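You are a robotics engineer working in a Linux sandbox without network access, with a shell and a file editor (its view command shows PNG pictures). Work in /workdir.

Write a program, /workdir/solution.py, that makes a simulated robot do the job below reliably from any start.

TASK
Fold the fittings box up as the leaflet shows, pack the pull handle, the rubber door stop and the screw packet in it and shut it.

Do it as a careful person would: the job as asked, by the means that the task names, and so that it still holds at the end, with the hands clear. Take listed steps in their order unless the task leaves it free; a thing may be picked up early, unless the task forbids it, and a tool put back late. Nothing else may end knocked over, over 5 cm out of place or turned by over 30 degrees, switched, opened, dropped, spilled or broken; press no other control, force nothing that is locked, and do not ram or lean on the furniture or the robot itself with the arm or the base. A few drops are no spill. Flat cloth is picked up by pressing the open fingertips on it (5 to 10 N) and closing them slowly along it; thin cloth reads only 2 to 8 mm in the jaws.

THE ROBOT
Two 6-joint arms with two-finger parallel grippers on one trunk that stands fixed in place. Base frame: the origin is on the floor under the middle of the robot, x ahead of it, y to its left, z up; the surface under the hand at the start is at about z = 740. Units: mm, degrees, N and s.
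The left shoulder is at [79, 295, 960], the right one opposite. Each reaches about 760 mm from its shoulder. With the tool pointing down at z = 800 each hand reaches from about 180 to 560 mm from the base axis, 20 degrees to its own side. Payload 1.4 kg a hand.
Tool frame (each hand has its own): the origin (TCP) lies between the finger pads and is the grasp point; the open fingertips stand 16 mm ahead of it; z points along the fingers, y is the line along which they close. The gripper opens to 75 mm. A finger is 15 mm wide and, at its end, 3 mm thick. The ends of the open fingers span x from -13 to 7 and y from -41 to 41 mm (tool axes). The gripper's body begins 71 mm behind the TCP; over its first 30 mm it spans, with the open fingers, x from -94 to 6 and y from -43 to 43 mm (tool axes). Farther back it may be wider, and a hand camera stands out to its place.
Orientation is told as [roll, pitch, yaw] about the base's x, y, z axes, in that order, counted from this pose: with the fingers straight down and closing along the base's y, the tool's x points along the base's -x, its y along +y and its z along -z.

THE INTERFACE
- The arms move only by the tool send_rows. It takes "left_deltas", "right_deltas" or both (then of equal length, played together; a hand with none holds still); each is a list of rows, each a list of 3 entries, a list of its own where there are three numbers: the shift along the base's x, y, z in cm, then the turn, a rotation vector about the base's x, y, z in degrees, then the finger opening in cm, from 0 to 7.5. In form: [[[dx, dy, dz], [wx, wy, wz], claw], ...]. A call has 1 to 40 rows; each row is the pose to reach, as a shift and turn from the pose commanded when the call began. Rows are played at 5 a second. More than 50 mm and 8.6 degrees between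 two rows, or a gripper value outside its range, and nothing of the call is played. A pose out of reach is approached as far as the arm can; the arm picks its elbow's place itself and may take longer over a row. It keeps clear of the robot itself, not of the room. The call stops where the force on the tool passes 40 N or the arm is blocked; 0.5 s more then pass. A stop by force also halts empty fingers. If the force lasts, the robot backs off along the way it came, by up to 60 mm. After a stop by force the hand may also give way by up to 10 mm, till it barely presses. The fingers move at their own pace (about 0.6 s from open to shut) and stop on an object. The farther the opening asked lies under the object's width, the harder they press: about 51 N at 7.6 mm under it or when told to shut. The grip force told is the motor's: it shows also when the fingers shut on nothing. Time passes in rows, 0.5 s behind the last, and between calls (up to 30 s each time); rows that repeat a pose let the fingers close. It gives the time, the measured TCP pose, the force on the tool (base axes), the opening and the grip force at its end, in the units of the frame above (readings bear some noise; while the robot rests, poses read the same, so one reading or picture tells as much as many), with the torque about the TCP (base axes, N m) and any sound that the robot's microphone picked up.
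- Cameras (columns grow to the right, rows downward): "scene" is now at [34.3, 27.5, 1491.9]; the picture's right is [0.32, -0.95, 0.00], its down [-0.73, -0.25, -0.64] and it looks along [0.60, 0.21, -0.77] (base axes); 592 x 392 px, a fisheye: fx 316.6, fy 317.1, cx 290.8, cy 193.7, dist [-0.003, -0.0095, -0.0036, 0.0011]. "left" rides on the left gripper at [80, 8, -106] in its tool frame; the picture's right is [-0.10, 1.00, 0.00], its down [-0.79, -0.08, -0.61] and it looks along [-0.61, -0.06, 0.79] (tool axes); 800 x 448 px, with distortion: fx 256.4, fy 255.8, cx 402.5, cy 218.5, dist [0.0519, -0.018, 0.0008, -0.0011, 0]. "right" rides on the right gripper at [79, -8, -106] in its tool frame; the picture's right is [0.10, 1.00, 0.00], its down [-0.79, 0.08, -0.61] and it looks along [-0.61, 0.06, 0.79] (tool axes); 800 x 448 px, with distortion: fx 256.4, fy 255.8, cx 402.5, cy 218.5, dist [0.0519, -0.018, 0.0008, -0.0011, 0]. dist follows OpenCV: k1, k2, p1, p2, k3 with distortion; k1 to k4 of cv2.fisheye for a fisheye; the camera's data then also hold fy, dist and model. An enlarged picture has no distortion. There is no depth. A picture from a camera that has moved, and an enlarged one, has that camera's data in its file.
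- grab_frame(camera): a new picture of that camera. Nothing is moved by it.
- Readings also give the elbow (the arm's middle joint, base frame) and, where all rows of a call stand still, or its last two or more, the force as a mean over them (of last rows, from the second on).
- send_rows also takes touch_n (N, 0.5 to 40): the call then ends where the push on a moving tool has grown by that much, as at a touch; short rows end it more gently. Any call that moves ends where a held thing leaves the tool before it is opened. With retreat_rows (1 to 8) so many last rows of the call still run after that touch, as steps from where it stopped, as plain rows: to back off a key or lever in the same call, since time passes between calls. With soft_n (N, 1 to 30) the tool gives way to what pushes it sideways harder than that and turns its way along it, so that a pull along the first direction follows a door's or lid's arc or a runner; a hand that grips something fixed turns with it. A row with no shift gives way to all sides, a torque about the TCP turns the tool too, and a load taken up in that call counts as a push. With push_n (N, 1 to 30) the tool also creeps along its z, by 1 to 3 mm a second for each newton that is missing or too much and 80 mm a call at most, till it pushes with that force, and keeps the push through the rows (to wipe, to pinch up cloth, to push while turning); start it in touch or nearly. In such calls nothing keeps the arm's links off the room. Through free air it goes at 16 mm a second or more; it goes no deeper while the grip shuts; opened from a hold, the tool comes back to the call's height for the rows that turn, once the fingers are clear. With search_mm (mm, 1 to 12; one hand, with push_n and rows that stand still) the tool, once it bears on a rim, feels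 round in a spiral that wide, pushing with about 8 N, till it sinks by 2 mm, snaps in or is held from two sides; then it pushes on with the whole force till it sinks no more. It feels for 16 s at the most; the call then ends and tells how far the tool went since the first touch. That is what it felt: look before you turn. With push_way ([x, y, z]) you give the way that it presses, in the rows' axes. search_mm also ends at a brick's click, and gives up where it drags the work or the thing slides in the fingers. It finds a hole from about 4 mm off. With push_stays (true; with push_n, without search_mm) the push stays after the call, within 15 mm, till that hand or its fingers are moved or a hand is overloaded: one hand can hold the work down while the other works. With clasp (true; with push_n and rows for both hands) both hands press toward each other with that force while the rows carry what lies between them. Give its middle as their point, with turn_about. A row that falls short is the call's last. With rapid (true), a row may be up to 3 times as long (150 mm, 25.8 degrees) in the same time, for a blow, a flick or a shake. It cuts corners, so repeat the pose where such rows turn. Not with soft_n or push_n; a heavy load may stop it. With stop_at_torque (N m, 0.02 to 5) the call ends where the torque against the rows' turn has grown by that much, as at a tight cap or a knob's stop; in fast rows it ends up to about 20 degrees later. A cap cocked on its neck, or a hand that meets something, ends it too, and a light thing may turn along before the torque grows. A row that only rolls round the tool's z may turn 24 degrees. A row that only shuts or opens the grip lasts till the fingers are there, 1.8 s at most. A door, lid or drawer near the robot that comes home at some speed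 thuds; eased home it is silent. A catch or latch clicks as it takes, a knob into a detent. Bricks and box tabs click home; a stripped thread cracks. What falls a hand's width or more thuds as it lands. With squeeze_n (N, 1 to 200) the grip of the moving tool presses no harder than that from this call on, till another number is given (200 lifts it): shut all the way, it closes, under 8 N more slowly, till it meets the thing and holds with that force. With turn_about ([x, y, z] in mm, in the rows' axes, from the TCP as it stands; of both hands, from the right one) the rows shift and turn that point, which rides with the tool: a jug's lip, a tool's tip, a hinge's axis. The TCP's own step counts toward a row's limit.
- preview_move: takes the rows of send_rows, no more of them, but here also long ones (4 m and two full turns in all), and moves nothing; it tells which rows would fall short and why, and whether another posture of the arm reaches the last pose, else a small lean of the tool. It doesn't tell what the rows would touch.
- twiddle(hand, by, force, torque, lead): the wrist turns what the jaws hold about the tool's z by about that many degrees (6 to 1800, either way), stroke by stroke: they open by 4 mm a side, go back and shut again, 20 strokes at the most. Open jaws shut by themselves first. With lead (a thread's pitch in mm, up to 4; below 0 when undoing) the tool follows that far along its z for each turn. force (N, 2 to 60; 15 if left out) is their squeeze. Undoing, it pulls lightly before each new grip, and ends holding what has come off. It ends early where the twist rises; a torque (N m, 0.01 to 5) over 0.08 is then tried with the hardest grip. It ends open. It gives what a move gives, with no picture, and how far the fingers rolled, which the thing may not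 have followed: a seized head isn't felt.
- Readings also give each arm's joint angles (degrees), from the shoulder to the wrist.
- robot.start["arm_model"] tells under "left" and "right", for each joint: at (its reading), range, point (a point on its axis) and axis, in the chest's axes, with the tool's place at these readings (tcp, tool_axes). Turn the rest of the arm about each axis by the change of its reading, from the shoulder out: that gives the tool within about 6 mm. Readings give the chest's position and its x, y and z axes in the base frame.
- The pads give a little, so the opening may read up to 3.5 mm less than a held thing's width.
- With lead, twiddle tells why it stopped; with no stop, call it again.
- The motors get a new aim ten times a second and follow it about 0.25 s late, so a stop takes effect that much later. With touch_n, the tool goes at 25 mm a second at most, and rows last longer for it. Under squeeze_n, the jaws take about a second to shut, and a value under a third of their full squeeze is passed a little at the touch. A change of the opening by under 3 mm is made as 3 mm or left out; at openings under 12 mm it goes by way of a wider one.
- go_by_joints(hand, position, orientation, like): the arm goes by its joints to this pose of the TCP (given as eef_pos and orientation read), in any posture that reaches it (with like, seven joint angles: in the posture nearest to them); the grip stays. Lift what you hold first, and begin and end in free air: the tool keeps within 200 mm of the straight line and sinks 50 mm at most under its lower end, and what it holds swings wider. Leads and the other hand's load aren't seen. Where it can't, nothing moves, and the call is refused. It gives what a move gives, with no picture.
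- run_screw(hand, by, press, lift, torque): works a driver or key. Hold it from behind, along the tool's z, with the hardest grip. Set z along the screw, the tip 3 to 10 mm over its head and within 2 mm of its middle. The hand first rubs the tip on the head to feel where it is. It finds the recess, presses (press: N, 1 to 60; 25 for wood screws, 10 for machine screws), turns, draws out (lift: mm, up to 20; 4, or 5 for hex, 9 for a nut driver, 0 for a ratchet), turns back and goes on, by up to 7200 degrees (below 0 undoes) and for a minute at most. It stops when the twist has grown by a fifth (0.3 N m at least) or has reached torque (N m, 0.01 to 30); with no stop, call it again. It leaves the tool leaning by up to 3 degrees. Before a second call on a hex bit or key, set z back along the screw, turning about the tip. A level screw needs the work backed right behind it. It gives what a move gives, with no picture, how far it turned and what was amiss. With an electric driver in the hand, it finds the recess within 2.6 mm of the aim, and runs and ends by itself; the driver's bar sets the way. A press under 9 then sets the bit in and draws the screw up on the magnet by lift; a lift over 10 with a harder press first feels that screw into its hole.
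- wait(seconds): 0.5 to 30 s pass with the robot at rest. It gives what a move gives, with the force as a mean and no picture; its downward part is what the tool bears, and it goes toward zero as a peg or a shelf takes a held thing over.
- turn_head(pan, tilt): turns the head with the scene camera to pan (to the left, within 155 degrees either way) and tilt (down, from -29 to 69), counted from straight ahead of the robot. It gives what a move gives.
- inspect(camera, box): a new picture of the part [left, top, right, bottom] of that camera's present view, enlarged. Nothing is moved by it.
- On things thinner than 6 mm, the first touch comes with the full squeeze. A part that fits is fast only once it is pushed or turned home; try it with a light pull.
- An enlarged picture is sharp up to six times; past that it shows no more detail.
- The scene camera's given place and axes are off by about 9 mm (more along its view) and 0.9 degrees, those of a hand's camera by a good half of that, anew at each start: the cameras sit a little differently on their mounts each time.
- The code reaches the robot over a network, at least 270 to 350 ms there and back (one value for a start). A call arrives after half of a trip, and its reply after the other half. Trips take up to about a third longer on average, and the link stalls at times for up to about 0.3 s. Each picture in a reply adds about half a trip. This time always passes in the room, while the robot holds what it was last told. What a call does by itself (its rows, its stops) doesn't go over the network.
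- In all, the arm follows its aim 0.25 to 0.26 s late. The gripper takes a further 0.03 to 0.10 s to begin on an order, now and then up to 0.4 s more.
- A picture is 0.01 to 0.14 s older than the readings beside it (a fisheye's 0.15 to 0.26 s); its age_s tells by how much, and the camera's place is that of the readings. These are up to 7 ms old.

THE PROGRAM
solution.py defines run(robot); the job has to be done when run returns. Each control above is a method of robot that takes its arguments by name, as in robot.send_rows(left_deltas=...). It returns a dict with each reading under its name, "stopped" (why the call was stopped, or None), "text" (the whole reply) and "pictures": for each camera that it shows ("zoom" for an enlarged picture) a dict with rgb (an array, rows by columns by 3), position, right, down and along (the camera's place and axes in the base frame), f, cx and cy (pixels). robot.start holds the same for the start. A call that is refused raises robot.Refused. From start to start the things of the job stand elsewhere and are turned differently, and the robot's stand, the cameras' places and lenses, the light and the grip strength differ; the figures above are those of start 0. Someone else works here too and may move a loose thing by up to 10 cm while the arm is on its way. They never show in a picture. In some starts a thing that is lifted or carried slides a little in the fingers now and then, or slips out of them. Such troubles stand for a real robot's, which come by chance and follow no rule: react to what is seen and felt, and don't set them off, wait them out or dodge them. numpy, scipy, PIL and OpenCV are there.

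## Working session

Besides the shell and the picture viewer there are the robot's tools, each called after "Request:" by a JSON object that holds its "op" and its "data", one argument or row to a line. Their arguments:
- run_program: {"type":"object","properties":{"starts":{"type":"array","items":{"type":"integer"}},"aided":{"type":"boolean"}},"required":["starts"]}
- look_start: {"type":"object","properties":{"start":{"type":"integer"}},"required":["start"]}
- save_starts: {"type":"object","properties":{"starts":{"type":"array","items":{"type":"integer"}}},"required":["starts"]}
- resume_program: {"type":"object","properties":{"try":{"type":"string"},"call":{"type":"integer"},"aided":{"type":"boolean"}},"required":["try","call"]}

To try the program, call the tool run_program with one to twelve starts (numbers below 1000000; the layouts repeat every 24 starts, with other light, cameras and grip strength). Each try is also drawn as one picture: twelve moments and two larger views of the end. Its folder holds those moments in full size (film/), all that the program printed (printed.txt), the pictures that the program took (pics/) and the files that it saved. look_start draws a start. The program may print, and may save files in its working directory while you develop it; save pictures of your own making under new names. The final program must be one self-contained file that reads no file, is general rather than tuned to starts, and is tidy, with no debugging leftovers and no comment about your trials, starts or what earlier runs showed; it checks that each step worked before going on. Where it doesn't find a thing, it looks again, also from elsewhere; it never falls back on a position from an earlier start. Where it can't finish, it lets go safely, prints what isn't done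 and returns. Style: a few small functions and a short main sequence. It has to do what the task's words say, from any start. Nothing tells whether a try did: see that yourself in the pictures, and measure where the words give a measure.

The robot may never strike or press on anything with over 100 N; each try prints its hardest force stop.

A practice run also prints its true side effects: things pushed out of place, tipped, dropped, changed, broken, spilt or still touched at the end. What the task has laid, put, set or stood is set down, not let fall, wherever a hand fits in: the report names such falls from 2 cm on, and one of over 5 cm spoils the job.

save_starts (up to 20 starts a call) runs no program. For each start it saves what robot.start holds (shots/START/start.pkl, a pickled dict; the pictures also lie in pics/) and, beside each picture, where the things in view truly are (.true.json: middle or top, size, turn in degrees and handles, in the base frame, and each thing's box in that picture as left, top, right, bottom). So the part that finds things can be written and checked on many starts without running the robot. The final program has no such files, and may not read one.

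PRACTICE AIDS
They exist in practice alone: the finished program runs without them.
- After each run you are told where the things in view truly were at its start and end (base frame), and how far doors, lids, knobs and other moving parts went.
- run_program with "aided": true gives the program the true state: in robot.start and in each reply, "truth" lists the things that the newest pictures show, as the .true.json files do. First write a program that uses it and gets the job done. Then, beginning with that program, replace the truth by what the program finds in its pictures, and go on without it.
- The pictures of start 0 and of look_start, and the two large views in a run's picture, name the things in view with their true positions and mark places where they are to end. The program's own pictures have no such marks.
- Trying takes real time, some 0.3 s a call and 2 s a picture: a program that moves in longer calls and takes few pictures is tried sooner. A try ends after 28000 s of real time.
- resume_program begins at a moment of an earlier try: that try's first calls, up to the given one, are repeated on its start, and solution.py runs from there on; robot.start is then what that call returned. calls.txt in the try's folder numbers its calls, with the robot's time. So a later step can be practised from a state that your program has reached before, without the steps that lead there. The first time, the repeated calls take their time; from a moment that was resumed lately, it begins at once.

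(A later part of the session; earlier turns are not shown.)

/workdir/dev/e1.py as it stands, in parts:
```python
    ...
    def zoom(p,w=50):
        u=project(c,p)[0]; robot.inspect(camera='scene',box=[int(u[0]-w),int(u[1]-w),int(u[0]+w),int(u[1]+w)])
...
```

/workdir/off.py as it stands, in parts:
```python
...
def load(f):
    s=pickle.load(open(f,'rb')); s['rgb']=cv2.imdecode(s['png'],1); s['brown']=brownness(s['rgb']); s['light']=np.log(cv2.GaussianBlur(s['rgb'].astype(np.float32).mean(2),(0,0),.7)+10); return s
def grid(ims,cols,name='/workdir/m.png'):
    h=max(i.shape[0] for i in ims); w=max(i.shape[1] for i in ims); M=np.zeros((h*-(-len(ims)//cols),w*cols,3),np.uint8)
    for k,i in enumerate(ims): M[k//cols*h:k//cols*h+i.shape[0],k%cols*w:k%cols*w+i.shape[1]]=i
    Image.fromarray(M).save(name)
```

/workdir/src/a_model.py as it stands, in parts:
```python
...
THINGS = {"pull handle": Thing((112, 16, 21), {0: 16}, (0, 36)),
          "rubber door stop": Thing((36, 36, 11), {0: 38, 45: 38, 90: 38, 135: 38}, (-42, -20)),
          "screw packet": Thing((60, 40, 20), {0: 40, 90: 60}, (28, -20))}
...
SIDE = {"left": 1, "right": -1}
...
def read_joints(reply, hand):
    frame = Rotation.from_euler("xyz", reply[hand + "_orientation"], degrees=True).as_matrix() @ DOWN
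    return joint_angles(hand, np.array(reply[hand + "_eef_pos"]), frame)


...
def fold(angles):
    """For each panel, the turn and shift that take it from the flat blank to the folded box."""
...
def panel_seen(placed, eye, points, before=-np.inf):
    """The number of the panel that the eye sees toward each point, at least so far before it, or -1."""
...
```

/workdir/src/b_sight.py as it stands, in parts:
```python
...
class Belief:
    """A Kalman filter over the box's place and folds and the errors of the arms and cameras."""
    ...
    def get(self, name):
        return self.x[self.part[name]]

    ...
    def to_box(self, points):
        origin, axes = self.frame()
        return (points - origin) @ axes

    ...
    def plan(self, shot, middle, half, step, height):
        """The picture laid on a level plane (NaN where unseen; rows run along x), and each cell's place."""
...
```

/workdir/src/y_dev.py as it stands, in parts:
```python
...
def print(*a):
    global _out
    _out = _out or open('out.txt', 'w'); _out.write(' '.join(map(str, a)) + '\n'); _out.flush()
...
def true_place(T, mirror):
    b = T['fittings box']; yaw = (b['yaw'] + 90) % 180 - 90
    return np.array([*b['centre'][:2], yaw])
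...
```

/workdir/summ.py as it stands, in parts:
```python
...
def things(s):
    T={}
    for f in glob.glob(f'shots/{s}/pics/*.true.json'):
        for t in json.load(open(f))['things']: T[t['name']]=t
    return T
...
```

```bash
cd /workdir/src; cat e9.py y_dev.py z_run.py; cat e13.py; cd ..; cat last.sh dry.py mv.py off.py summ.py t2.py
```

```text
def sides(rig, F, L):
    hold(rig, L, (-15, 55), -38)
    for n, s, lean in (('far side', 1, (0, 20)), ('near side', -1, (0, 5))):
        start_fold(rig, F, (s * 150.5, -50), s * X, 49, 270, lean); need(rig, F, **{short(n): 12})
        bend(rig, F, n, (s * 150.5, -50), sweep(n, 22, 148), 7, 270, lean); need(rig, F, **{short(n): 60})
def ears(rig, F, L):
    for n in ('near', 'far'):
        fold_ear(rig, F, n + ' front ear', 110, 12); need(rig, F, **{n[0] + 'fe': 50})
    withdraw(rig, F, key((0, -120, 110), 180, (0, 30)))
    withdraw(rig, L, key((0, 140, 110), 180, (0, -20)))
    hold(rig, F, (-15, -10), 28, 12)
    for n in ('near', 'far'):
        fold_ear(rig, L, n + ' back ear', 238, -20); need(rig, L, **{n[0] + 'be': 50})
    withdraw(rig, L, key((0, 140, 110), 180, (0, -20)))
    withdraw(rig, F, key((0, -180, 110), 180, (0, 0))); truth(rig, 'scene', adopt=True)
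def front(rig, F, L):
    hold(rig, L, (-25, 48), -30)
    start_fold(rig, F, (-25, -178), -Y, 50, 180, (0, 0), 38); need(rig, F)
    bend(rig, F, 'inner', (-20, -178), between(FRONT, (0, 5, 5), (45, 12, 20), (85, 25, 28), (90, 62, 62)), 2, 180, (0, 0), 35); need(rig, F, front=30)
def over(rig, F, L):
    roll_over(rig, F); truth(rig, F, 'scene', adopt=True)
def wings(rig, F, L):
    withdraw(rig, L, key((0, 260, 110), 120, (0, -20)))
    hold(rig, F, (-15, 136), 25)
    for n, s in (('far wing', 1), ('near wing', -1)):
        start_fold(rig, L, (s * 138, 228), s * X, 41, 90, (0, -20)); need(rig, L, **{short(n): 12})
        bend(rig, L, n, (s * 138, 228), sweep(n, 22, 162), 7, 90, (0, -20)); need(rig, L, **{short(n): 60})
def pinch(rig, F, L):
    withdraw(rig, F); hold(rig, F, (-15, -12), 32)
    for n in ('near', 'far'):
        pinch_ear(rig, L, n + ' back ear', 12); need(rig, L)
def flap(rig, F, L):
    start_fold(rig, L, (-15, 310), Y, 41.5, 180, (0, 0)); need(rig, L, flap=12)
    bend(rig, L, 'flap', (-15, 310), sweep('flap', 22, 92), 3, 180, (0, 0)); need(rig, L, flap=30)
def lift(rig, F, L):
    withdraw(rig, F); hold(rig, F, (-15, 20), 42)
    lift_lid(rig, L); need(rig, L + ' scene')
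def back(rig, F, L):
    raise_back(rig, L)
    rig.move({L: [key((-10, 120, 60)), key((-10, 200, 50))]}, 18); need(rig, L + ' scene', back=25)
def cupped(back, lid, down=0, ahead=0):
    at, frame = on_panel("lid", [-10, 186, -2], {"back": back, "lid": lid})
    lean = np.degrees(np.arccos(np.clip((79 - at[1]) / 72, 0.6, 1)))
    return key(at, 180, (0, -lean), 72, outer_pad(180, -Y, 72), down * frame[:, 2] - ahead * Y)
def on_flap(lid, flap, push):
    at, frame = on_panel('flap', [-10, 298, -3], dict(back=90, lid=lid, flap=flap))
    return key(at, 180, (0, 45), 0, 0, push * frame[:, 2])
def shut(rig, F, L):
    withdraw(rig, F, key((0, -75, 95), 92, (0, 48), 60, 0), key((0, -75, 63)))
    rig.move({F: [key((0, -75, 53)), key(force=-14 * Z)]}, 12)
    path = [cupped(*a) for a in ((25, 20, 0), (40, 25, 0.5), (55, 28, 1), (70, 32, 1), (85, 38, 1), (90, 48, 1), (90, 57, 0.5, 1))]
    rig.move({L: path}, 18); truth(rig, L, F)
def tuck(rig, F, L):
    rig.move({F: [key((0, -78, 57)), key((0, -125, 65)), key((-10, -125, 135), 180, (0, 45), 0), on_flap(48, 55, 0)]}, 25); truth(rig, L, F)
    for lid, flap, push in ((60, 55, 0), (63, 70, 1), (66, 85, 2), (68, 102, 3), (74, 102, 3), (77, 100, 3)):
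        rig.move({F: [on_flap(lid, flap, push)], L: [cupped(90, lid, 0, 1 + push)]}, 12); truth(rig, L, F)
    rig.move({L: [cupped(90, 82, 3, 3)]}, 12, hold=1); truth(rig, L, F)
    rig.move({F: [key((-10, -90, 64))], L: [cupped(90, 84, 4, 1)]}, 12); truth(rig, L, F)
def home(rig, F, L):
    rig.move({L: [cupped(90, 91, 9, 1)]}, 12, hold=2); truth(rig, L, F)
    rig.move({L: [key((-10, 28, 62)), key((-10, 130, 110))]}, 18); truth(rig, L, F)
    withdraw(rig, F, key((0, -160, 110), 180, (0, 20))); truth(rig, F, 'scene')
    rig.robot.wait(seconds=30); truth(rig, F, 'scene')
STEPS = [sides, ears, front, over, wings, pinch, flap, lift, back, shut, tuck, home]
# ---- development hooks
import os, pickle, time, builtins, json
np.set_printoptions(suppress=True, precision=1, linewidth=220)
_out = None
def print(*a):
    global _out
    _out = _out or open('out.txt', 'w'); _out.write(' '.join(map(str, a)) + '\n'); _out.flush()
def startno(): return int(os.getcwd().split('start')[-1].split('_')[0])
class Tap:
    def __init__(s, robot, n=0): s._r = robot; s.n = n; s.start = robot.start; s.Refused = robot.Refused; s.T = {}; s.fresh = {}
    def __getattr__(s, name):
        def call(**kw):
            r = getattr(s._r, name)(**kw); s.n += 1
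            if name in ('grab_frame', 'inspect') and r.get('truth'):
                s.fresh = {t['name']: t for t in r['truth']}; s.T.update(s.fresh)
            if name in ('send_rows', 'go_by_joints'):
                extra = [l for l in r['text'].split('\n') if not l.startswith(('t:', 'left_', 'right_', 'chest', 'head', 'truth', 'stops so far')) and 'joints allow' not in l]
                if extra or r['stopped']: print('NOTE', s.n, [e[:260] for e in extra])
            return r
        return call
def true_name(n, mirror):
    n = n.replace('far', 'right' if mirror > 0 else 'left').replace('near', 'left' if mirror > 0 else 'right').replace('wing', 'lid wing')
    return 'fittings box ' + {'front': 'front wall', 'top': 'wall top', 'inner': 'inner wall', 'back': 'back wall', 'flap': 'lid flap'}.get(n, n)
def short(n): return ''.join(w[0] for w in n.split()) if ' ' in n else n
def true_place(T, mirror):
    b = T['fittings box']; yaw = (b['yaw'] + 90) % 180 - 90
    return np.array([*b['centre'][:2], yaw])
def true_angles(T, mirror): return {n: T[true_name(n, mirror)]['now'] for n in CREASES if true_name(n, mirror) in T}
_allowed = Rig.allowed; _warn = [0]
def allowed(s, hand, q):
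    c = _allowed(s, hand, q)
    if abs(c - q).max() > .5 and _warn[0] != s.robot.n: _warn[0] = s.robot.n; print('CLIP', s.robot.n + 1, hand, q)
    return c
Rig.allowed = allowed
_S = np.array([[0, 0, 7, 3, 4], [0, -12, -5, -43, 19], [0, -96, 15, -72, 10], [0, -88, -54, -89, 14], [0, -11, 13, -81, 16], [0, -18, -19, -89, 8], [0, -38, -3, -127, 6], [0, 85, -2, -117, 9], [0, 32, 4, -119, 2], [1, 2, -8, -25, 39], [1, 30, -3, -4, 28], [1, -65, -11, 1, 29], [2, -2, 7, 0, 65], [2, -1, 2, -60, 33], [2, 0, 0, -130, 35]], float)
def clearance(qs):
    C = []
    for h, sg in SIDE.items():
        q = qs[h]; p, a, R = chain(h, q); f = _S[:, 0].astype(int)
        Rs = np.array([R, turn(q[0] * Z) @ turn(sum(q[1:4]) * Y), turn(q[0] * Z) @ turn(sum(q[1:3]) * Y)])
        C.append(p[[-1, 4, 3]][f] + np.einsum('kij,kj->ki', Rs[f], _S[:, 1:4] * [1, sg, 1]))
    return (np.linalg.norm(C[0][:, None] - C[1], axis=2) - _S[:, 4][:, None] - _S[:, 4]).min()
_play = Rig.play
def play(s, rows, options):
    c = min(clearance({**s.command, **r}) for r in rows)
    if c < 25: print('CLOSE', s.robot.n + 1, round(c))
    return _play(s, rows, options)
Rig.play = play
_move = Rig.move
def move(s, ways, *a, **kw):
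    r = _move(s, ways, *a, **kw)
    for h in ways:
        k = s.last[h]; F = np.array(s.reply[h + '_force']) @ s.belief.frame()[1]
        pickle.dump((s.robot.n, h, s.aim[h], s.command[h], read_joints(s.reply, h), s.ways[h], k, r), open('moves.pkl', 'ab'))
        if VERBOSE[0]: print(f"{s.robot.n} {h[0]} at={k[AT].round()} o={k[3:6].round()+0} d={(s.where(h) - k[AT]).round()+0} f={k[FORCE].round()+0} F={0-F.round()} g={s.gap(h):.0f}".replace('. ', ' ').replace('.]', ']').replace('  ', ' ').replace('  ', ' ').replace('[ ', '').replace('[', '').replace(']', ''))
    return r
Rig.move = move; VERBOSE = [1]
_shoot = Rig.shoot
def shoot(s, name, *a, **kw):
    shot = _shoot(s, name, *a, **kw); os.makedirs('shots', exist_ok=True)
    pickle.dump({**{k: v for k, v in shot.items() if k not in ('brown', 'rgb')}, 'png': cv2.imencode('.png', shot['rgb'])[1], 'T': s.robot.fresh, 'n': s.robot.n, 'x': s.belief and s.belief.x.copy()}, open(f'shots/{s.robot.n:03d}.pkl', 'wb'))
    return shot
Rig.shoot = shoot
def truth(rig, *cams, adopt=False, tag=''):
    T = {}
    for c in cams or ('scene',):
        rig.shoot(c); T.update(rig.robot.fresh)
    return tell(rig, T, adopt, tag)
TOLD = {}
def tell(rig, T, adopt=False, tag=''):
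    m = rig.belief.mirror; A = true_angles(T, m)
    N = {short(n): a for n, a in A.items()}
    if 'fittings box' in T: N.update(zip(('x', 'y', 'yaw', 'tilt'), [*true_place(T, m), T['fittings box']['tilt']]))
    N = {n: a for n, a in N.items() if abs(a - TOLD.get(n, 0)) > 1.2}; TOLD.update(N)
    print('   T', rig.robot.n, tag, ' '.join(f'{n}={a:.0f}' for n, a in N.items()))
    if adopt:
        B = rig.belief
        if 'fittings box' in T: B.reset(B.part['place'], true_place(T, m), .3)
        for n, a in A.items(): B.reset(B.part['folds'][CREASES.index(n)], a, .3)
    return T
def save(rig, tag):
    d = {k: v for k, v in rig.__dict__.items() if k not in ('robot', 'reply', 'belief')}
    pickle.dump((d, rig.belief.__dict__, rig.robot.n), open(f'ck_{tag}.pkl', 'wb')); print('CHECKPOINT', tag, rig.robot.n)
def restore(robot, folder, tag):
    d, b, n = pickle.load(open(f'/workdir/runs/{folder}/ck_{tag}.pkl', 'rb'))
    rig = Rig(Tap(robot, n)); rig.__dict__.update(d); rig.belief = Belief([0, 0, 0], 1); rig.belief.__dict__.update(b)
    return rig


def setup(robot):
    rig = Rig(Tap(robot)); rig.robot.turn_head(pan=0, tilt=62)
    rig.shoot('scene'); T = rig.robot.fresh
    m = 1 if abs(T['fittings box']['yaw']) < 90 else -1
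    rig.belief = B = Belief(true_place(T, m), m)
    F, L = ('right', 'left')[::m]; rig.F, rig.L = F, L
    for i in range(4):
        o, ax = B.frame(); goal = np.array([GOAL[0], GOAL[1] * m, 740.]); yaw = B.get('place')[2] * m
        if np.linalg.norm(o - goal) < 12 and abs(yaw) < 4: break
        def g(p): return (goal + np.array(p) * [1, m, 1] - o) @ ax
        a, b = np.array([-60, -50, 3]), np.array([-60, 200, 3]); fa, fb = 4 * unit(g(a) - a) - 6 * Z, 4 * unit(g(b) - b) - 6 * Z
        rig.move({F: [key(a + 60 * Z, 200, (0, 0), 20), key(a + 25 * Z)], L: [key(b + 60 * Z, 160, (0, 0), 20), key(b + 25 * Z)]})
        rig.move({F: [key(a), key(force=-6 * Z), key(force=fa), key(g(a), 200 - yaw, force=fa)], L: [key(b), key(force=-6 * Z), key(force=fb), key(g(b), 160 - yaw, force=fb)]}, 8)
        rig.move({F: [key(force=-6 * Z), key(g(a) + 60 * Z)], L: [key(force=-6 * Z), key(g(b) + 60 * Z)]})
        B.reset(B.part['place'], true_place(truth(rig, F, 'scene'), m), .4)
    views = [((-20, -130, 90), 265, (0, 5), (-20, 250, 90), 95, (0, -5)),
             ((-110, -50, 70), 180, (-10, 25), (-110, 190, 70), 180, (-10, -25)),
             ((20, -70, 50), 285, (-15, 0), (20, 230, 50), 75, (-15, 0)),
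             ((-70, -110, 60), 240, (25, -10), (-70, 240, 60), 120, (25, 10)),
             ((-100, -60, 40), 135, (0, 0), (-80, 220, 40), 225, (0, 0)),
             ((-30, -200, 120), 250, (0, 15), (-30, 330, 120), 110, (0, -15))]
    looks = []
    for i, v in enumerate(views):
        rig.move({F: [key(*v[:3], 75)], L: [key(*v[3:], 75)]}, hold=1)
        looks.append([rig.shoot(c) for c in (F, L) + (('scene',) if i == 5 else ())])
    for i in (0, 1): B.learn_mount([l[i] for l in looks])
    for i, shots in enumerate(looks[::-1]):
        r = B.update(shots, (40, 24, 12, 6, 3) if i < 2 else (16, 8, 4, 3)); print('fit', len(r), np.median(abs(r)).round(2), B.get('place'))
    save(rig, 'cal')
    return rig
GOAL = [378, -90]


def need(rig, cam, **low):
    A = true_angles(truth(rig, *cam.split(), adopt=True), rig.belief.mirror)
    for n, a in A.items():
        if a < low.get(short(n), -99) and 'dry' not in os.getcwd(): raise Failed(n)
def run(robot):
    if FROM is None or 'dry' in os.getcwd():
        VERBOSE[0] = 0; rig = setup(robot); VERBOSE[0] = 1; steps = STEPS
    else:
        rig = restore(robot, *FROM); names = ['cal'] + [f.__name__ for f in STEPS]; steps = STEPS[names.index(FROM[1]):]
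    for f in steps:
        VERBOSE[0] = int(f.__name__ not in QUIET)
        try: f(rig, rig.F, rig.L)
        except Failed as e: print('FAILED', e); return
        save(rig, f.__name__)
        if f.__name__ == TO: break
def bend2(rig, hand, name, edge, poses, force, head, lean, presses, wait=0):
    way, path = PANELS[name][2], []
    for share, angles in zip(np.linspace(0, 1, len(poses)), poses):
        at, frame = on_panel(name, [*edge, 0], angles)
        at = at - 2 * frame @ way - 10 * (Z if frame[2, 2] > 0 else frame @ way)
        path.append(key([*at[:2], max(at[2], 2)], head, lean, force=frame[:, 2] * force * (0.25 + 0.75 * share)))
    at = path[0][AT] + 12 * way
    rig.move({hand: [key(at + 35 * Z, path[0][HEAD], path[0][LEAN], 70, outer_pad(head, way, 70)), key(at)]})
    rig.move({hand: path}, 14, hold=1); truth(rig, hand)
    for p in presses:
        rig.move({hand: [key(force=-p * Z - 0.3 * p * way)]}, 12, hold=1); truth(rig, hand, tag=p)
    if wait: rig.robot.wait(seconds=wait); truth(rig, hand, tag='waited')
    back = [key(waypoint[AT] + 2 * Z) for waypoint in path[-2:len(path) * 2 // 5 - 1:-1]]
    rig.move({hand: back + [key(back[-1][AT] + 10 * way), key(back[-1][AT] + 10 * way + 55 * Z)]}, 14)
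def sides(rig, F, L):
    hold(rig, L, (-15, 55), -38)
    for n, s, lean, presses, wait in (('far side', 1, (0, 20), (14, 20, 26, 32), 0), ('near side', -1, (0, 5), (20,), 15)):
        start_fold(rig, F, (s * 150.5, -50), s * X, 49, 270, lean); need(rig, F, **{short(n): 12})
        bend2(rig, F, n, (s * 150.5, -50), sweep(n, 22, 150), 7, 270, lean, presses, wait); need(rig, F, **{short(n): 60})
    rig.robot.wait(seconds=20); truth(rig, F)
STEPS = [sides]
#!/bin/sh
cd /workdir; date +%T; n=$(ls runs | tail -1 | cut -c1-3); for d in runs/${n}_*; do echo "== $d"; cat $d/out.txt $d/printed.txt | cut -c1-${2:-200} | grep -E "${1:-.}"; done
"""kinematic dry run: perfect robot, no pictures"""
import sys,os,pickle,numpy as np
os.makedirs('/tmp/dry_start12',exist_ok=True); os.chdir('/tmp/dry_start12')
G={'__name__':'sol'}; exec(open('/workdir/solution.py').read(),G)
from scipy.spatial.transform import Rotation as Ro
sys.path.insert(0,'/workdir'); os.chdir('/workdir'); from summ import things; TT=list(things(12).values()); os.chdir('/tmp/dry_start12')
for t in TT:
    if t['name']=='fittings box': t['centre']=[*G['GOAL'],741]; t['yaw']=0
G['Belief'].update=lambda *a,**k:np.zeros(1); G['Belief'].learn_mount=lambda *a:0
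G['Rig'].where=lambda s,h,pad=None:s.as_key(h,s.aim[h],0,s.last[h][7] if pad is None else pad)[:3]
G['Rig'].gap=lambda s,h:max(s.reply[h+'_finger_gap'],0) or 40
class R:
    Refused=Exception
    def __init__(s):
        s.start=pickle.load(open('/workdir/shots/12/start.pkl','rb')); s.r=dict(s.start); s.r['text']='t: 0'
    def send_rows(s,**kw):
        s.r=dict(s.r)
        for h in ('left','right'):
            if h+'_deltas' in kw:
                d=kw[h+'_deltas'][-1]; n=len(kw[h+'_deltas'])
                s.r[h+'_eef_pos']=np.add(s.r[h+'_eef_pos'],np.array(d[0])*10); s.r[h+'_finger_gap']=d[2]*10
                s.r[h+'_orientation']=(Ro.from_rotvec(d[1],degrees=True)*Ro.from_euler('xyz',s.r[h+'_orientation'],degrees=True)).as_euler('xyz',degrees=True)
        s.r['t']+=n*.2+.9
        return s.r
    def turn_head(s,**k): return s.r
    def wait(s,**k): return s.r
    def grab_frame(s,camera): return {**s.r,'truth':TT}
G['run'](R()); print(''.join(l for l in open('out.txt') if len(sys.argv)>1 or l.startswith(('CLIP','CLOSE','CHECK'))))
from fr import *
import glob
np.set_printoptions(precision=1)
d=sys.argv[1]; ck=sorted(glob.glob(f'runs/{d}/ck_*')) or sorted(glob.glob(f'runs/*_{d.split("_")[1]}/ck_cal*'))
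dd,b,n=pickle.load(open(ck[-1],'rb')); r=Rig.__new__(Rig); r.__dict__.update(dd); r.belief=Belief([0,0,0],1); r.belief.__dict__.update(b)
for n,h,aim,cmd,q,w,k,ok in moves(d):
    if int(sys.argv[2])<=n<=int(sys.argv[3]):
        r.ways[h]=w; print(n,h[0],k[:8],'got',r.as_key(h,q,0,k[PAD])[:6])
"""offline access to the sources"""
import glob,sys
from PIL import Image
for f in ['a_model.py','b_sight.py','c_rig.py']+[g.split('/')[-1] for g in sorted(glob.glob('/workdir/src/d_*.py'))]+['y_dev.py']: exec(compile(open('/workdir/src/'+f).read(),f,'exec'))
del print
def load(f):
    s=pickle.load(open(f,'rb')); s['rgb']=cv2.imdecode(s['png'],1); s['brown']=brownness(s['rgb']); s['light']=np.log(cv2.GaussianBlur(s['rgb'].astype(np.float32).mean(2),(0,0),.7)+10); return s
def grid(ims,cols,name='/workdir/m.png'):
    h=max(i.shape[0] for i in ims); w=max(i.shape[1] for i in ims); M=np.zeros((h*-(-len(ims)//cols),w*cols,3),np.uint8)
    for k,i in enumerate(ims): M[k//cols*h:k//cols*h+i.shape[0],k%cols*w:k%cols*w+i.shape[1]]=i
    Image.fromarray(M).save(name)
import json,pickle,numpy as np,glob
np.set_printoptions(suppress=True,precision=1)
def things(s):
    T={}
    for f in glob.glob(f'shots/{s}/pics/*.true.json'):
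        for t in json.load(open(f))['things']: T[t['name']]=t
    return T
if __name__=='__main__':
  for s in range(24):
    T=things(s); d=pickle.load(open(f'shots/{s}/start.pkl','rb'))
    b=T['fittings box']
    lid=T.get('fittings box lid') or T.get('fittings box back wall')
    ld=None
    if lid:
      v=np.array(lid['centre'])-b['centre']; ld=round(np.degrees(np.arctan2(v[1],v[0])))
    print(s,b['centre'],b['size'],b['yaw'],'lid',ld,len(T),'|',*[(n[:4],T[n]['centre'][:2],T[n]['size'],T[n]['yaw']) if n in T else None for n in ['pull handle','rubber door stop','screw packet']])
from off import *
from summ import things
import warnings; warnings.simplefilter('ignore')
for n in range(24):
    s=pickle.load(open(f'shots/{n}/start.pkl','rb')); T=things(n)
    shot=dict(s['pictures']['scene'],name='scene'); shot['axes']=np.array([shot[k] for k in ('right','down','along')])
    shot['joints']={h:(read_joints(s,h),np.zeros(6)) for h in SIDE}; shot['gaps']={h:75 for h in SIDE}
    t=time.time(); r=[(*Belief([400,0,0],m).search_box(shot,range(-45,46,5)),m) for m in (1,-1)]; b=max(r)
    m=1 if abs(T['fittings box']['yaw'])<90 else -1
    o=f"{n} {b[2]==m} {b[0]:.2f}/{min(r)[0]:.2f} {(b[1]-true_place(T,m)).round()}"
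    B=Belief([400,0,0],1)
    for name,y in zip(THINGS,(270,270,-220)):
        f=B.search_thing(shot,name,(480,y),340)
        if name in T:
            c=T[name]['centre']; hid=B.hidden(shot,B.to_box(np.array([c])))[0]
            o+=f" | {'H' if hid else ' '} {f[0]:.2f} {np.hypot(f[1]-c[0],f[2]-c[1]):.0f} {(f[3]-T[name]['yaw']+90)%180-90:.0f}"
    print(o,f'{time.time()-t:.1f}s')
```

```bash
cd /workdir; ls runs | tr '\n' ' '; ls dev pics; ls runs/001*/ runs/001*/pics runs/002*/pics | head -60; nproc; free -g
```

```text
003_start1 004_start1 005_start10 005_start12 005_start46 006_start12 007_start12 008_start12 008_start36 008_start60 008_start84 009_start12 009_start36 010_start12 010_start36 011_start12 011_start36 012_start12 012_start36 013_start12 013_start36 013_start60 014_start1 014_start10 014_start12 014_start36 015_start3 016_start3 017_start12 017_start36 018_start18 019_start18 020_start18 021_start18 022_start18 023_start18 024_start18 025_start18 026_start18 027_start18 028_start18 029_start18 030_start18 031_start18 032_start18 033_start18 034_start18 035_start18 036_start18 037_start18 038_start18 039_start18 040_start18 041_start18 042_start18 043_start18 044_start18 045_start18 046_start18 047_start18 048_start18 049_start18 050_start18 051_start18 dev:
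base.py
cal.pkl
cal.py
d_fold_051.py
dims.py
e1.py
e2.py
e3.py
e4.py
e5.py
e9_shut_ok.py
fitk.py
fr.py
mov.py
pnp.py
rect.py
reg.py
tips.py

pics:
2
               total        used        free      shared  buff/cache   available
Mem:               3           0           3           0           0           3
Swap:              0           0           0ls: cannot access 'runs/001*/': No such file or directory
ls: cannot access 'runs/001*/pics': No such file or directory
ls: cannot access 'runs/002*/pics': No such file or directory
```

View /workdir/start0/pics/000_scene.png

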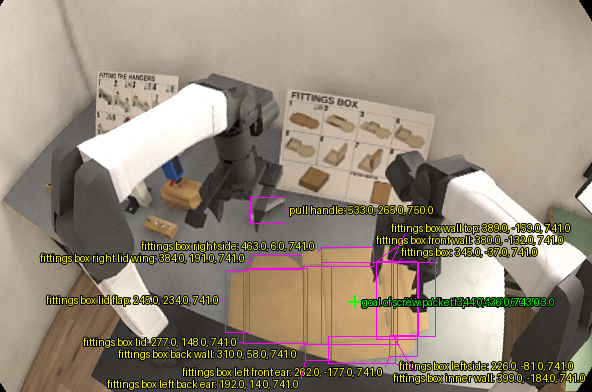

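```bash
cd /workdir; find runs -name "*zoom*.png" | head -20; du -sh runs; df -h . | tail -1; ls runs/051_start18 runs/051_start18/shots
```

```text
runs/013_start12/pics/036_zoom.png
runs/013_start12/pics/027_zoom.png
runs/012_start36/pics/031_zoom.png
runs/006_start12/pics/060_zoom.png
runs/004_start1/pics/021_zoom.png
runs/004_start1/pics/004_zoom.png
runs/004_start1/pics/008_zoom.png
runs/004_start1/pics/005_zoom.png
runs/004_start1/pics/016_zoom.png
runs/004_start1/pics/024_zoom.png
runs/004_start1/pics/010_zoom.png
runs/004_start1/pics/013_zoom.png
runs/004_start1/pics/019_zoom.png
runs/013_start60/pics/030_zoom.png
runs/013_start60/pics/039_zoom.png
runs/012_start12/pics/030_zoom.png
runs/003_start1/pics/004_zoom.png
runs/003_start1/pics/008_zoom.png
runs/003_start1/pics/005_zoom.png
runs/003_start1/pics/007_zoom.png
1.2G	runs
/dev/vda        252G  2.7G   79G   4% /
runs/051_start18:
calls.txt
ck_home.pkl
ck_shut.pkl
ck_tuck.pkl
film
film.png
moves.pkl
out.txt
pics
printed.txt
shots
solution.py

runs/051_start18/shots:
212.pkl
213.pkl
215.pkl
216.pkl
218.pkl
219.pkl
221.pkl
222.pkl
224.pkl
225.pkl
227.pkl
228.pkl
230.pkl
231.pkl
233.pkl
234.pkl
236.pkl
237.pkl
239.pkl
240.pkl
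242.pkl
243.pkl
245.pkl
246.pkl
248.pkl
249.pkl
251.pkl
252.pkl
```

```bash
cd /workdir; python3 -c "
from off import *
fs=sorted(glob.glob('runs/003_start1/pics/*zoom.png'))+sorted(glob.glob('runs/004_start1/pics/*zoom.png'))
for f in fs: print(f, Image.open(f).size)
grid([cv2.resize(np.array(Image.open(f).convert('RGB')),(300,220)) for f in fs],5)
"; cat runs/004_start1/pics/004_zoom.json; grep -n inspect runs/004_start1/calls.txt runs/003_start1/calls.txt
```

```text
runs/003_start1/pics/003_zoom.png (592, 592)
runs/003_start1/pics/004_zoom.png (592, 592)
runs/003_start1/pics/005_zoom.png (592, 592)
runs/003_start1/pics/006_zoom.png (592, 592)
runs/003_start1/pics/007_zoom.png (592, 592)
runs/003_start1/pics/008_zoom.png (592, 592)
runs/004_start1/pics/004_zoom.png (592, 592)
runs/004_start1/pics/005_zoom.png (592, 592)
runs/004_start1/pics/008_zoom.png (592, 592)
runs/004_start1/pics/010_zoom.png (592, 592)
runs/004_start1/pics/013_zoom.png (592, 592)
runs/004_start1/pics/016_zoom.png (592, 592)
runs/004_start1/pics/019_zoom.png (592, 592)
runs/004_start1/pics/021_zoom.png (592, 592)
runs/004_start1/pics/024_zoom.png (592, 592)
{"position": [33.5, -0.1, 1485.2], "right": [-0.0007, -1.0, 0.0], "down": [-0.8188, 0.0006, -0.5741], "along": [0.5741, -0.0004, -0.8188], "f": 1487.2, "cx": 109.5, "cy": 198.5, "age_s": 0.187}runs/004_start1/calls.txt:4:4 3.7 s inspect
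runs/004_start1/calls.txt:5:5 4.3 s inspect
runs/004_start1/calls.txt:7:7 8.6 s inspect
runs/004_start1/calls.txt:9:9 11.5 s inspect
runs/004_start1/calls.txt:11:11 15.5 s inspect
runs/004_start1/calls.txt:14:14 18.6 s inspect
runs/004_start1/calls.txt:16:16 21.2 s inspect
runs/004_start1/calls.txt:18:18 24.2 s inspect
runs/004_start1/calls.txt:20:20 26.7 s inspect
runs/003_start1/calls.txt:3:3 2.3 s inspect
runs/003_start1/calls.txt:4:4 2.8 s inspect
runs/003_start1/calls.txt:5:5 3.3 s inspect
runs/003_start1/calls.txt:6:6 3.9 s inspect
runs/003_start1/calls.txt:7:7 4.4 s inspect
runs/003_start1/calls.txt:8:8 4.9 s inspect
```

View /workdir/m.png

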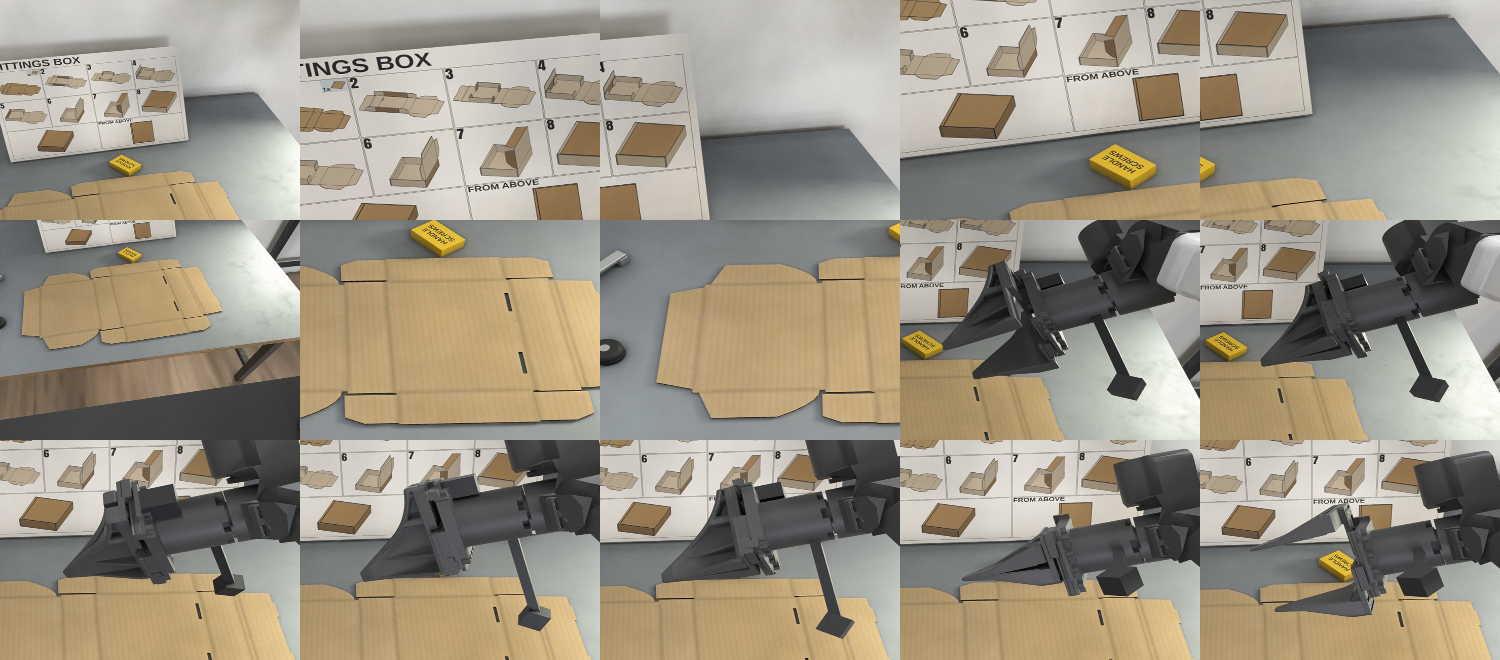

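```bash
cd /workdir; python3 -c "
from off import *
from summ import things
for n in range(24):
    T=things(n); m=1 if abs(T['fittings box']['yaw'])<90 else -1
    o=f'{n:2d} m{m:+d} {true_place(T,m).round()}'
    for name in THINGS:
        if name in T:
            c=T[name]['centre']; d=np.array(c[:2])-[60,300*np.sign(c[1])]; sw=np.degrees(np.arctan2(d[1],d[0]))
            o+=f' | {c[0]:.0f},{c[1]:.0f} r{np.hypot(*d):.0f}'+(f' k{(T[name][\"yaw\"]-sw+90)%180-90:.0f}' if 'stop' not in name else '')
        else: o+=' | -'
    print(o)
print({k:(v['size']) for k,v in things(1).items() if 'box' not in k})
"
```

```text
 0 m+1 [345. -37.  20.] | 533,265 r474 k-30 | 571,407 r522 | 680,-237 r623 k-67
 1 m+1 [ 489. -105.    2.] | 587,306 r527 k-36 | 446,262 r388 | 679,-95 r652 k20
 2 m-1 [345. 123. -27.] | 246,372 r199 k81 | 517,322 r458 | 452,-214 r401 k26
 3 m-1 [ 422. -105.   11.] | 515,173 r472 k-74 | 348,220 r299 | 745,-393 r691 k-74
 4 m-1 [369.  29. -24.] | 519,348 r462 k-53 | 329,322 r270 | 448,-376 r395 k-34
 5 m+1 [455. -45. -22.] | 651,240 r594 k-46 | 505,334 r446 | 641,-370 r585 k-52
 6 m+1 [ 443. -149.   -4.] | 544,216 r491 k-67 | 256,159 r241 | 472,-443 r436 k-4
 7 m+1 [ 442. -135.   19.] | 642,202 r590 k12 | 462,342 r404 | 674,-352 r616 k21
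 8 m+1 [ 398. -134.  -16.] | 604,216 r550 k63 | 358,370 r306 | 543,-359 r487 k17
 9 m+1 [441. -26.  14.] | 314,316 r255 k56 | 454,457 r424 | 500,-251 r443 k-62
10 m-1 [383. -77.  18.] | 435,369 r381 k-30 | 229,414 r204 | -
11 m+1 [296.  37.  13.] | 593,356 r536 k-16 | 417,352 r361 | 410,-292 r350 k18
12 m+1 [447. -42.   2.] | 635,328 r576 k-67 | 421,350 r364 | 433,-299 r373 k-31
13 m-1 [411. -31. -23.] | 513,295 r453 k-21 | 498,194 r451 | 404,-429 r367 k-52
14 m+1 [417. -16. -23.] | 546,355 r489 k-23 | 388,324 r329 | 551,-348 r493 k63
15 m-1 [371.   9. -35.] | 428,298 r368 k9 | 400,429 r364 | 481,-260 r423 k-81
16 m-1 [404. 161.  -4.] | 454,377 r401 k8 | 410,481 r394 | 599,-309 r539 k-7
17 m+1 [441.  -1.   2.] | 502,387 r450 k-18 | 602,300 r542 | -
18 m-1 [418. 125.  -4.] | 531,391 r480 k69 | 724,457 r682 | 626,-102 r600 k-9
19 m+1 [ 281. -123.  -18.] | 494,272 r435 k-70 | 229,383 r188 | 450,-324 r391 k-16
20 m+1 [395.  34.  -7.] | 637,175 r590 k-49 | 595,321 r535 | 636,-31 r636 k79
21 m-1 [351.  10.  17.] | 398,366 r344 k-51 | 573,356 r516 | 567,-317 r507 k-7
22 m+1 [349. -89.   0.] | 471,269 r412 k-51 | 320,283 r261 | 300,-382 r254 k87
23 m+1 [360.  29. -26.] | 337,464 r322 k6 | 631,340 r572 | 528,-202 r478 k-86Traceback (most recent call last):
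  File "<string>", line 13, in <module>
    print({k:(v['size']) for k,v in things(1).items() if 'box' not in k})
              ~^^^^^^^^
KeyError: 'size'
```

```bash
cd /workdir; for r in 031 035 040 046 047 051; do echo == $r; grep -E "^   T|CHECK" runs/${r}_start18/out.txt | cut -c1-150 | grep -v "T [0-9]*  $" | tr -s ' ' | tr '\n' ';'; echo; done; tail -1 runs/051_start18/calls.txt; python3 -c "
from summ import things
for n in (0,3,9,16,19,23): print({k:(v.get('centre') or v.get('top'),v.get('size')) for k,v in things(n).items() if 'fittings box' not in k and k not in ('pull handle','screw packet','rubber door stop')})
print([things(1)[k] for k in ('pull handle','screw packet','rubber door stop')])"
```

```text
== 031
 T 32 -2 gap 49.6 40.5 [383. 96. -1.] tilt 0 fs=50; T 34 [383. 96. -1.] tilt 0 fs=24; T 37 [383. 96. -1.] tilt 0 fs=136 ffe=-4 fbe=-4; T 39 14 [383. 96. -1.] tilt 0 fs=144 ffe=-19 fbe=-19; T 41 20 [383. 96. -1.] tilt 0 fs=146 ffe=-26 fbe=-25; T 43 26 [383. 96. -1.] tilt 0 fs=146 ffe=-26 fbe=-26; T 45 32 [383. 96. -1.] tilt 0 fs=146 ffe=-26 fbe=-26; T 47 [383. 96. -1.] tilt 0 fs=86 ffe=-12 fbe=-11; T 51 -2 gap 54.8 15.1 [383. 96. -1.] tilt 0 fs=86 fbe=-11 ns=6; T 56 -1 gap 53.8 43.5 [383. 96. -1.] tilt 0 fs=86 fbe=-11 ns=53; T 58 [383. 97. -1.] tilt 0 fs=86 fbe=-11 ns=25; T 61 [383. 97. -1.] tilt 0 fs=86 ffe=-12 fbe=-11 ns=141 nfe=-14 nbe=-14; T 63 20 [383. 97. -1.] tilt 0 fs=86 ffe=-12 fbe=-11 ns=150 nfe=-40 nbe=-40; T 65 waited [384. 97. -1.] tilt 0 fs=86 ffe=-12 fbe=-11 ns=161 nfe=-78 nbe=-78; T 67 [384. 97. -1.] tilt 0 fs=86 fbe=-11 ns=96 nfe=-45 nbe=-45; T 69 [384. 97. -1.] tilt 0 fs=86 fbe=-11 ns=96 nfe=-45 nbe=-45;CHECKPOINT sides 69;
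== 035
 T 72 [384. 97. -1.] tilt 0 fs=86 fbe=-11 ns=85 nfe=141 nbe=-45; T 74 [384. 97. -1.] tilt 0 fs=86 fbe=-11 ns=85 nfe=75 nbe=-45; T 77 [384. 97. -1.] tilt 0 fs=73 ffe=144 fbe=-11 ns=85 nfe=75 nbe=-45; T 79 [384. 97. -1.] tilt 0 fs=74 ffe=77 ns=85 nfe=75 nbe=-45; T 86 [385. 97. -1.] tilt 0 fs=75 ffe=78 ns=86 nfe=75 nbe=144; T 88 [385. 97. -1.] tilt 0 fs=75 ffe=78 ns=86 nfe=75 nbe=77; T 91 [385. 97. -1.] tilt 0 fs=75 ffe=77 fbe=135 ns=86 nfe=75 nbe=77; T 93 [385. 97. -1.] tilt 0 fs=75 ffe=77 fbe=72 ns=86 nfe=75 nbe=77; T 96 [385. 97. -1.] tilt 0 ffe=77 fbe=72 nfe=75 nbe=77;CHECKPOINT ears 96; T 102 -2 gap 58.6 48.3 [385. 97. -1.] tilt 0 top=24 inner=19 fs=75 ffe=73 fbe=72 ns=86 nfe=75 nbe=77; T 104 [385. 97. -1.] tilt 0 top=7 inner=4 fs=75 ffe=70 fbe=72 ns=86 nfe=75 nbe=77; T 108 [385. 97. -1.] tilt 0 front=87 top=75 inner=49 fs=87 ffe=90 fbe=72 ns=87 nfe=90 nbe=77; T 110 [385. 97. -1.] tilt 0 front=46 top=38 inner=25 fs=86 ffe=83 fbe=72 ns=88 nfe=84 nbe=77;CHECKPOINT front 110; T 113 [385. 98. -1.] tilt 0 front=82 top=49 inner=29 fs=84 ffe=88 fbe=72 ns=87 nfe=89 nbe=77; T 115 [385. 98. -1.] tilt 0 front=81 top=70 inner=47 fs=88 ffe=89 fbe=72 ns=88 nfe=89 nbe=77; T 117 [385. 98. -1.] tilt 0 front=90 top=74 inner=46 fs=88 ffe=91 fbe=72 ns=88 nfe=91 nbe=77; T 120 [385. 98. -1.] tilt 0 front=90 top=92 inner=46 fs=89 ffe=90 fbe=72 ns=89 nfe=90 nbe=77; T 123 [385. 98. -1.] tilt 0 front=90 top=98 inner=55 fs=90 ffe=90 fbe=72 ns=90 nfe=90 nbe=77; T 125 [385. 98. -1.] tilt 0 front=89 top=97 inner=62 fs=90 ffe=90 fbe=72 ns=90 nfe=90 nbe=77; T 127 [385. 98. -1.] tilt 0 front=89 top=97 inner=62 fs=90 ffe=90 fbe=72 ns=90 nfe=90 nbe=77; T 129 [385. 98. -1.] tilt 0 front=88 top=90 inner=50 fs=90 ffe=90 fbe=72 ns=90 nfe=90 nbe=77; T 132 [385. 98. -1.] tilt 0 front=51 top=56 inner=34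 fs=86 ffe=84 fbe=72 ns=90 nfe=87 nbe=77;CHECKPOINT over 132;
== 040
 T 113 [385. 98. -1.] tilt 0 front=82 top=70 inner=47 fs=88 ffe=89 fbe=72 ns=88 nfe=89 nbe=77; T 116 [385. 98. -1.] tilt 0 front=88 top=94 inner=47 fs=90 ffe=90 fbe=72 ns=90 nfe=90 nbe=77; T 118 [385. 98. -1.] tilt 0 front=89 top=87 inner=76 fs=89 ffe=90 fbe=72 ns=90 nfe=90 nbe=77; T 120 [385. 98. -1.] tilt 0 front=90 top=82 inner=81 fs=89 ffe=90 fbe=72 ns=90 nfe=90 nbe=77; T 123 [386. 98. -1.] tilt 0 front=90 top=70 inner=110 fs=88 ffe=90 fbe=72 ns=90 nfe=90 nbe=77; T 125 [386. 98. -1.] tilt 0 front=90 top=79 inner=101 fs=89 ffe=90 fbe=72 ns=90 nfe=90 nbe=77; T 129 [386. 98. -1.] tilt 0 front=90 top=79 inner=100 fs=89 ffe=90 fbe=72 ns=90 nfe=90 nbe=77;CHECKPOINT over 129; T 136 -2 gap 47.9 36.1 [386. 98. -1.] tilt 0 top=79 inner=100 fs=89 fbe=72 fw=49 ns=90 nbe=77; T 138 [386. 98. -1.] tilt 0 top=79 inner=100 fs=89 fbe=72 fw=23 ns=90 nbe=77; T 141 [386. 98. -1.] tilt 0 top=79 inner=100 fs=89 fbe=72 fw=172 ns=90 nbe=77; T 143 [386. 98. -1.] tilt 0 top=79 inner=100 fs=89 fbe=72 fw=93 ns=90 nbe=77; T 147 -2 gap 48.1 34.2 [386. 98. -1.] tilt 0 top=79 inner=100 fs=89 fbe=72 fw=93 ns=90 nbe=77 nw=52; T 149 [386. 98. -1.] tilt 0 top=79 inner=100 fs=89 fbe=72 fw=93 ns=90 nbe=77 nw=24; T 152 [386. 98. -1.] tilt 0 top=79 inner=100 fs=89 fbe=72 fw=93 ns=90 nbe=77 nw=169; T 154 [386. 98. -1.] tilt 0 top=79 inner=100 fs=89 fbe=72 fw=93 ns=90 nbe=77 nw=91;CHECKPOINT wings 154; T 161 -2 gap 51.7 36.1 [386. 98. -1.] tilt 0 front=90 top=79 inner=100 flap=52 fbe=72 ns=90 nfe=90 nbe=77 nw=91; T 163 [386. 98. -1.] tilt 0 front=90 top=79 inner=100 flap=24 fs=89 fbe=72 ns=90 nfe=90 nbe=77; T 166 [386. 98. -1.] tilt 0 front=90 top=79 inner=100 flap=172 fbe=72 fw=93 ns=90 nbe=77 nw=91; T 168 [386. 98. -1.] tilt 0 front=90 top=79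 inner=100 flap=93 fs=89 fbe=72 ns=90 nfe=90 nbe=77;CHECKPOINT flap 168; T 174 [386. 97. -1.] tilt 1 front=90 top=81 inner=98 back=12 lid=37 flap=65 fs=89 fw=93 ns=90 nfe=90 nw=91; T 179 [386. 97. -1.] tilt 0 front=90 top=81 inner=98 lid=12 flap=77 fs=89 fbe=72 ns=90 nfe=90 nbe=77 nw=91;CHECKPOINT back 179; T 182 [386. 97. -2.] tilt 0 front=90 top=84 inner=95 lid=28 flap=80 fs=89 fw=93 ns=90 nfe=90 nbe=77 nw=91; T 184 [386. 97. -2.] tilt 0 front=90 top=84 inner=95 lid=28 fs=89 fbe=72 ns=90 nfe=90 nbe=77 nw=91; T 186 [386. 97. -2.] tilt 0 front=90 top=84 inner=95 lid=28 fs=89 fbe=72 ns=90 nfe=90 nbe=77 nw=91; T 188 [386. 97. -2.] tilt 0 front=90 top=84 inner=95 lid=28 fs=89 fbe=72 ns=90 nfe=90 nbe=77 nw=91; T 190 [386. 97. -2.] tilt 0 front=90 top=84 inner=95 lid=28 fs=89 fbe=72 ns=90 nfe=90 nbe=77 nw=91; T 192 [386. 97. -2.] tilt 0 front=90 top=84 inner=95 lid=28 fs=89 fbe=72 ns=90 nfe=90 nbe=77 nw=91; T 194 [386. 97. -2.] tilt 0 front=90 top=84 inner=95 lid=28 fs=89 fbe=72 ns=90 nfe=90 nbe=77 nw=91; T 196 [386. 97. -2.] tilt 0 front=90 top=84 inner=95 lid=28 fs=89 fbe=72 ns=90 nfe=90 nbe=77 nw=91; T 200 [386. 96. -2.] tilt 0 front=90 top=84 inner=95 lid=28 flap=80 fs=89 fbe=72 fw=93 ns=90 nfe=90 nbe=77; T 203 [385. 97. -1.] tilt 0 front=89 top=84 inner=95 lid=28 flap=80 fbe=72 fw=93 nfe=90 nbe=77 nw=91;CHECKPOINT shut 203;
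== 046
 T 160 top=80 inner=99 fs=89 ffe=90 fbe=72 fw=93 ns=90 nfe=90 nbe=127 nw=91 x=386 y=99; T 162 nbe=163; T 164 nbe=90; T 167 fbe=132; T 169 fbe=168; T 171 fbe=92;CHECKPOINT pinch 171; T 175 -2 gap 51.0 36.3 flap=52; T 177 flap=24; T 181 flap=108; T 183 flap=55;CHECKPOINT flap 183; T 190 front=89 top=86 inner=93 back=43 lid=13 flap=52 y=101; T 195 back=15 lid=-0 flap=55;
== 047
 T 190 front=90 top=81 inner=98 back=43 lid=13 flap=52 fs=90 fbe=92 fw=93 ns=90 nbe=90 nw=91 x=386 y=100; T 195 back=15 lid=-0 flap=54 ffe=90 nfe=90;CHECKPOINT lift 195; T 197 back=26 lid=12 flap=88 y=102; T 199 lid=37 flap=55; T 201 back=37 lid=35; T 203 back=57; T 205 back=82; T 208 back=35 lid=23;CHECKPOINT back 208; T 211 back=32 lid=22; T 215 back=37; T 217 back=48; T 219 back=68 lid=26; T 221 back=87 lid=33; T 224 back=90 lid=43 tilt=2; T 227 lid=56 nbe=92; T 230 lid=63 fbe=93 tilt=0;CHECKPOINT shut 230; T 234 lid=57 flap=75 y=110; T 238 lid=54 flap=100 y=113; T 241 lid=61 flap=105 x=389 y=120; T 244 lid=68 flap=99; T 247 flap=93 nbe=90 y=131 tilt=4;CHECKPOINT tuck 247; T 251 lid=58 flap=102 y=136 tilt=0; T 254 back=49 lid=38 flap=60 x=387 y=163; T 257 fbe=92;CHECKPOINT home 260;
== 051
 T 213 front=90 top=82 inner=98 back=90 lid=49 flap=55 fs=90 fbe=92 fw=93 ns=90 nbe=90 nw=91 x=387 y=107;CHECKPOINT shut 213; T 216 nfe=90 y=110; T 219 lid=58 flap=58; T 222 lid=64 flap=64 y=106; T 225 back=87 lid=73 flap=71; T 228 back=86 lid=76 flap=90; T 231 lid=81 flap=94; T 234 lid=83 flap=93; T 237 y=104; T 240 back=87 lid=86 flap=91;CHECKPOINT tuck 240; T 243 lid=95 flap=85 fw=92 y=102; T 246 x=384 y=99;CHECKPOINT home 252;
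252 565.2 s grab_frame
{}
{'hanger screw': ([470.0, 453.0, 762.0], [9.0, 9.0, 20.0]), 'screw block': ([470.0, 490.0, 750.0], [100.0, 40.0, 20.0]), 'hub cap': ([400.0, 660.0, 745.0], [16.0, 16.0, 11.0]), 'electric cross screwdriver': ([584.0, 470.0, 899.0], [42.0, 42.0, 134.0]), 'way bar (green end pushed in: it drives in; red: o': ([579.0, 470.0, 848.0], None)}
{}
{'electric cross screwdriver': ([484.0, 570.0, 899.0], [42.0, 42.0, 134.0])}
{}
{}
[{'name': 'pull handle', 'centre': [587.0, 306.0, 750.0], 'size': [112.0, 16.0, 21.0], 'yaw': -35.0, 'tilt': 0, 'foot_top_z': [740.0, 761.0], 'box': [337, 265, 345, 285]}, {'name': 'screw packet', 'centre': [679.0, -95.0, 750.0], 'size': [60.0, 40.0, 20.0], 'yaw': 38.0, 'tilt': 0, 'foot_top_z': [740.0, 760.0], 'box': [132, 308, 175, 336]}, {'name': 'rubber door stop', 'centre': [446.0, 262.0, 750.0], 'size': [38.0, 38.0, 21.0], 'yaw': -62.0, 'tilt': 0, 'foot_top_z': [740.0, 761.0], 'box': [269, 219, 297, 244]}]
```

```bash
cd /workdir; cat > t3.py <<'E'
from off import *
from summ import things
import warnings; warnings.simplefilter('ignore')
def bare_table(rgb, seed):
    tone = cv2.GaussianBlur(np.log(rgb + 20), (0, 0), 0.6)
    rough = np.linalg.norm(np.gradient(tone, axis=(0, 1)), axis=0).max(2)
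    plain = (rough < 0.035) & (np.ptp(tone - np.nanmedian(tone[seed], 0), axis=2) < 0.2)
    labels = cv2.connectedComponents(cv2.morphologyEx(plain.astype(np.uint8), cv2.MORPH_OPEN, np.ones((5, 5))), connectivity=4)[1]
    return np.isin(labels, labels[seed]) & (labels > 0)
ims=[]
for n in map(int,sys.argv[1:]):
    s=pickle.load(open(f'shots/{n}/start.pkl','rb')); T=things(n)
    shot=dict(s['pictures']['scene'],name='scene'); shot['axes']=np.array([shot[k] for k in ('right','down','along')])
    shot['joints']={h:(read_joints(s,h),np.zeros(6)) for h in SIDE}; shot['gaps']={h:75 for h in SIDE}
    m=1 if abs(T['fittings box']['yaw'])<90 else -1
    B=Belief(true_place(T,m),m)
    rgb,places=B.plan(shot,(420,0),600,4,0)
    card=(panel_seen(fold({}),np.array([0,0,5000.]),B.to_box(places.reshape(-1,3)))>=0).reshape(rgb.shape[:2])
    d=cv2.distanceTransform((~card).astype(np.uint8),cv2.DIST_L2,5)*4
    b=bare_table(rgb,(d>20)&(d<40))
    im=np.nan_to_num(rgb); im[b]=im[b]*[.8,1.15,.8]
    ims.append(np.clip(im,0,255).astype(np.uint8)[40:260][::-1,::-1])
grid(ims,4)
E
python3 t3.py 0 1 2 3 4 5 6 7 8 9 10 11 12 13 14 15
```

```text
(no output)
```

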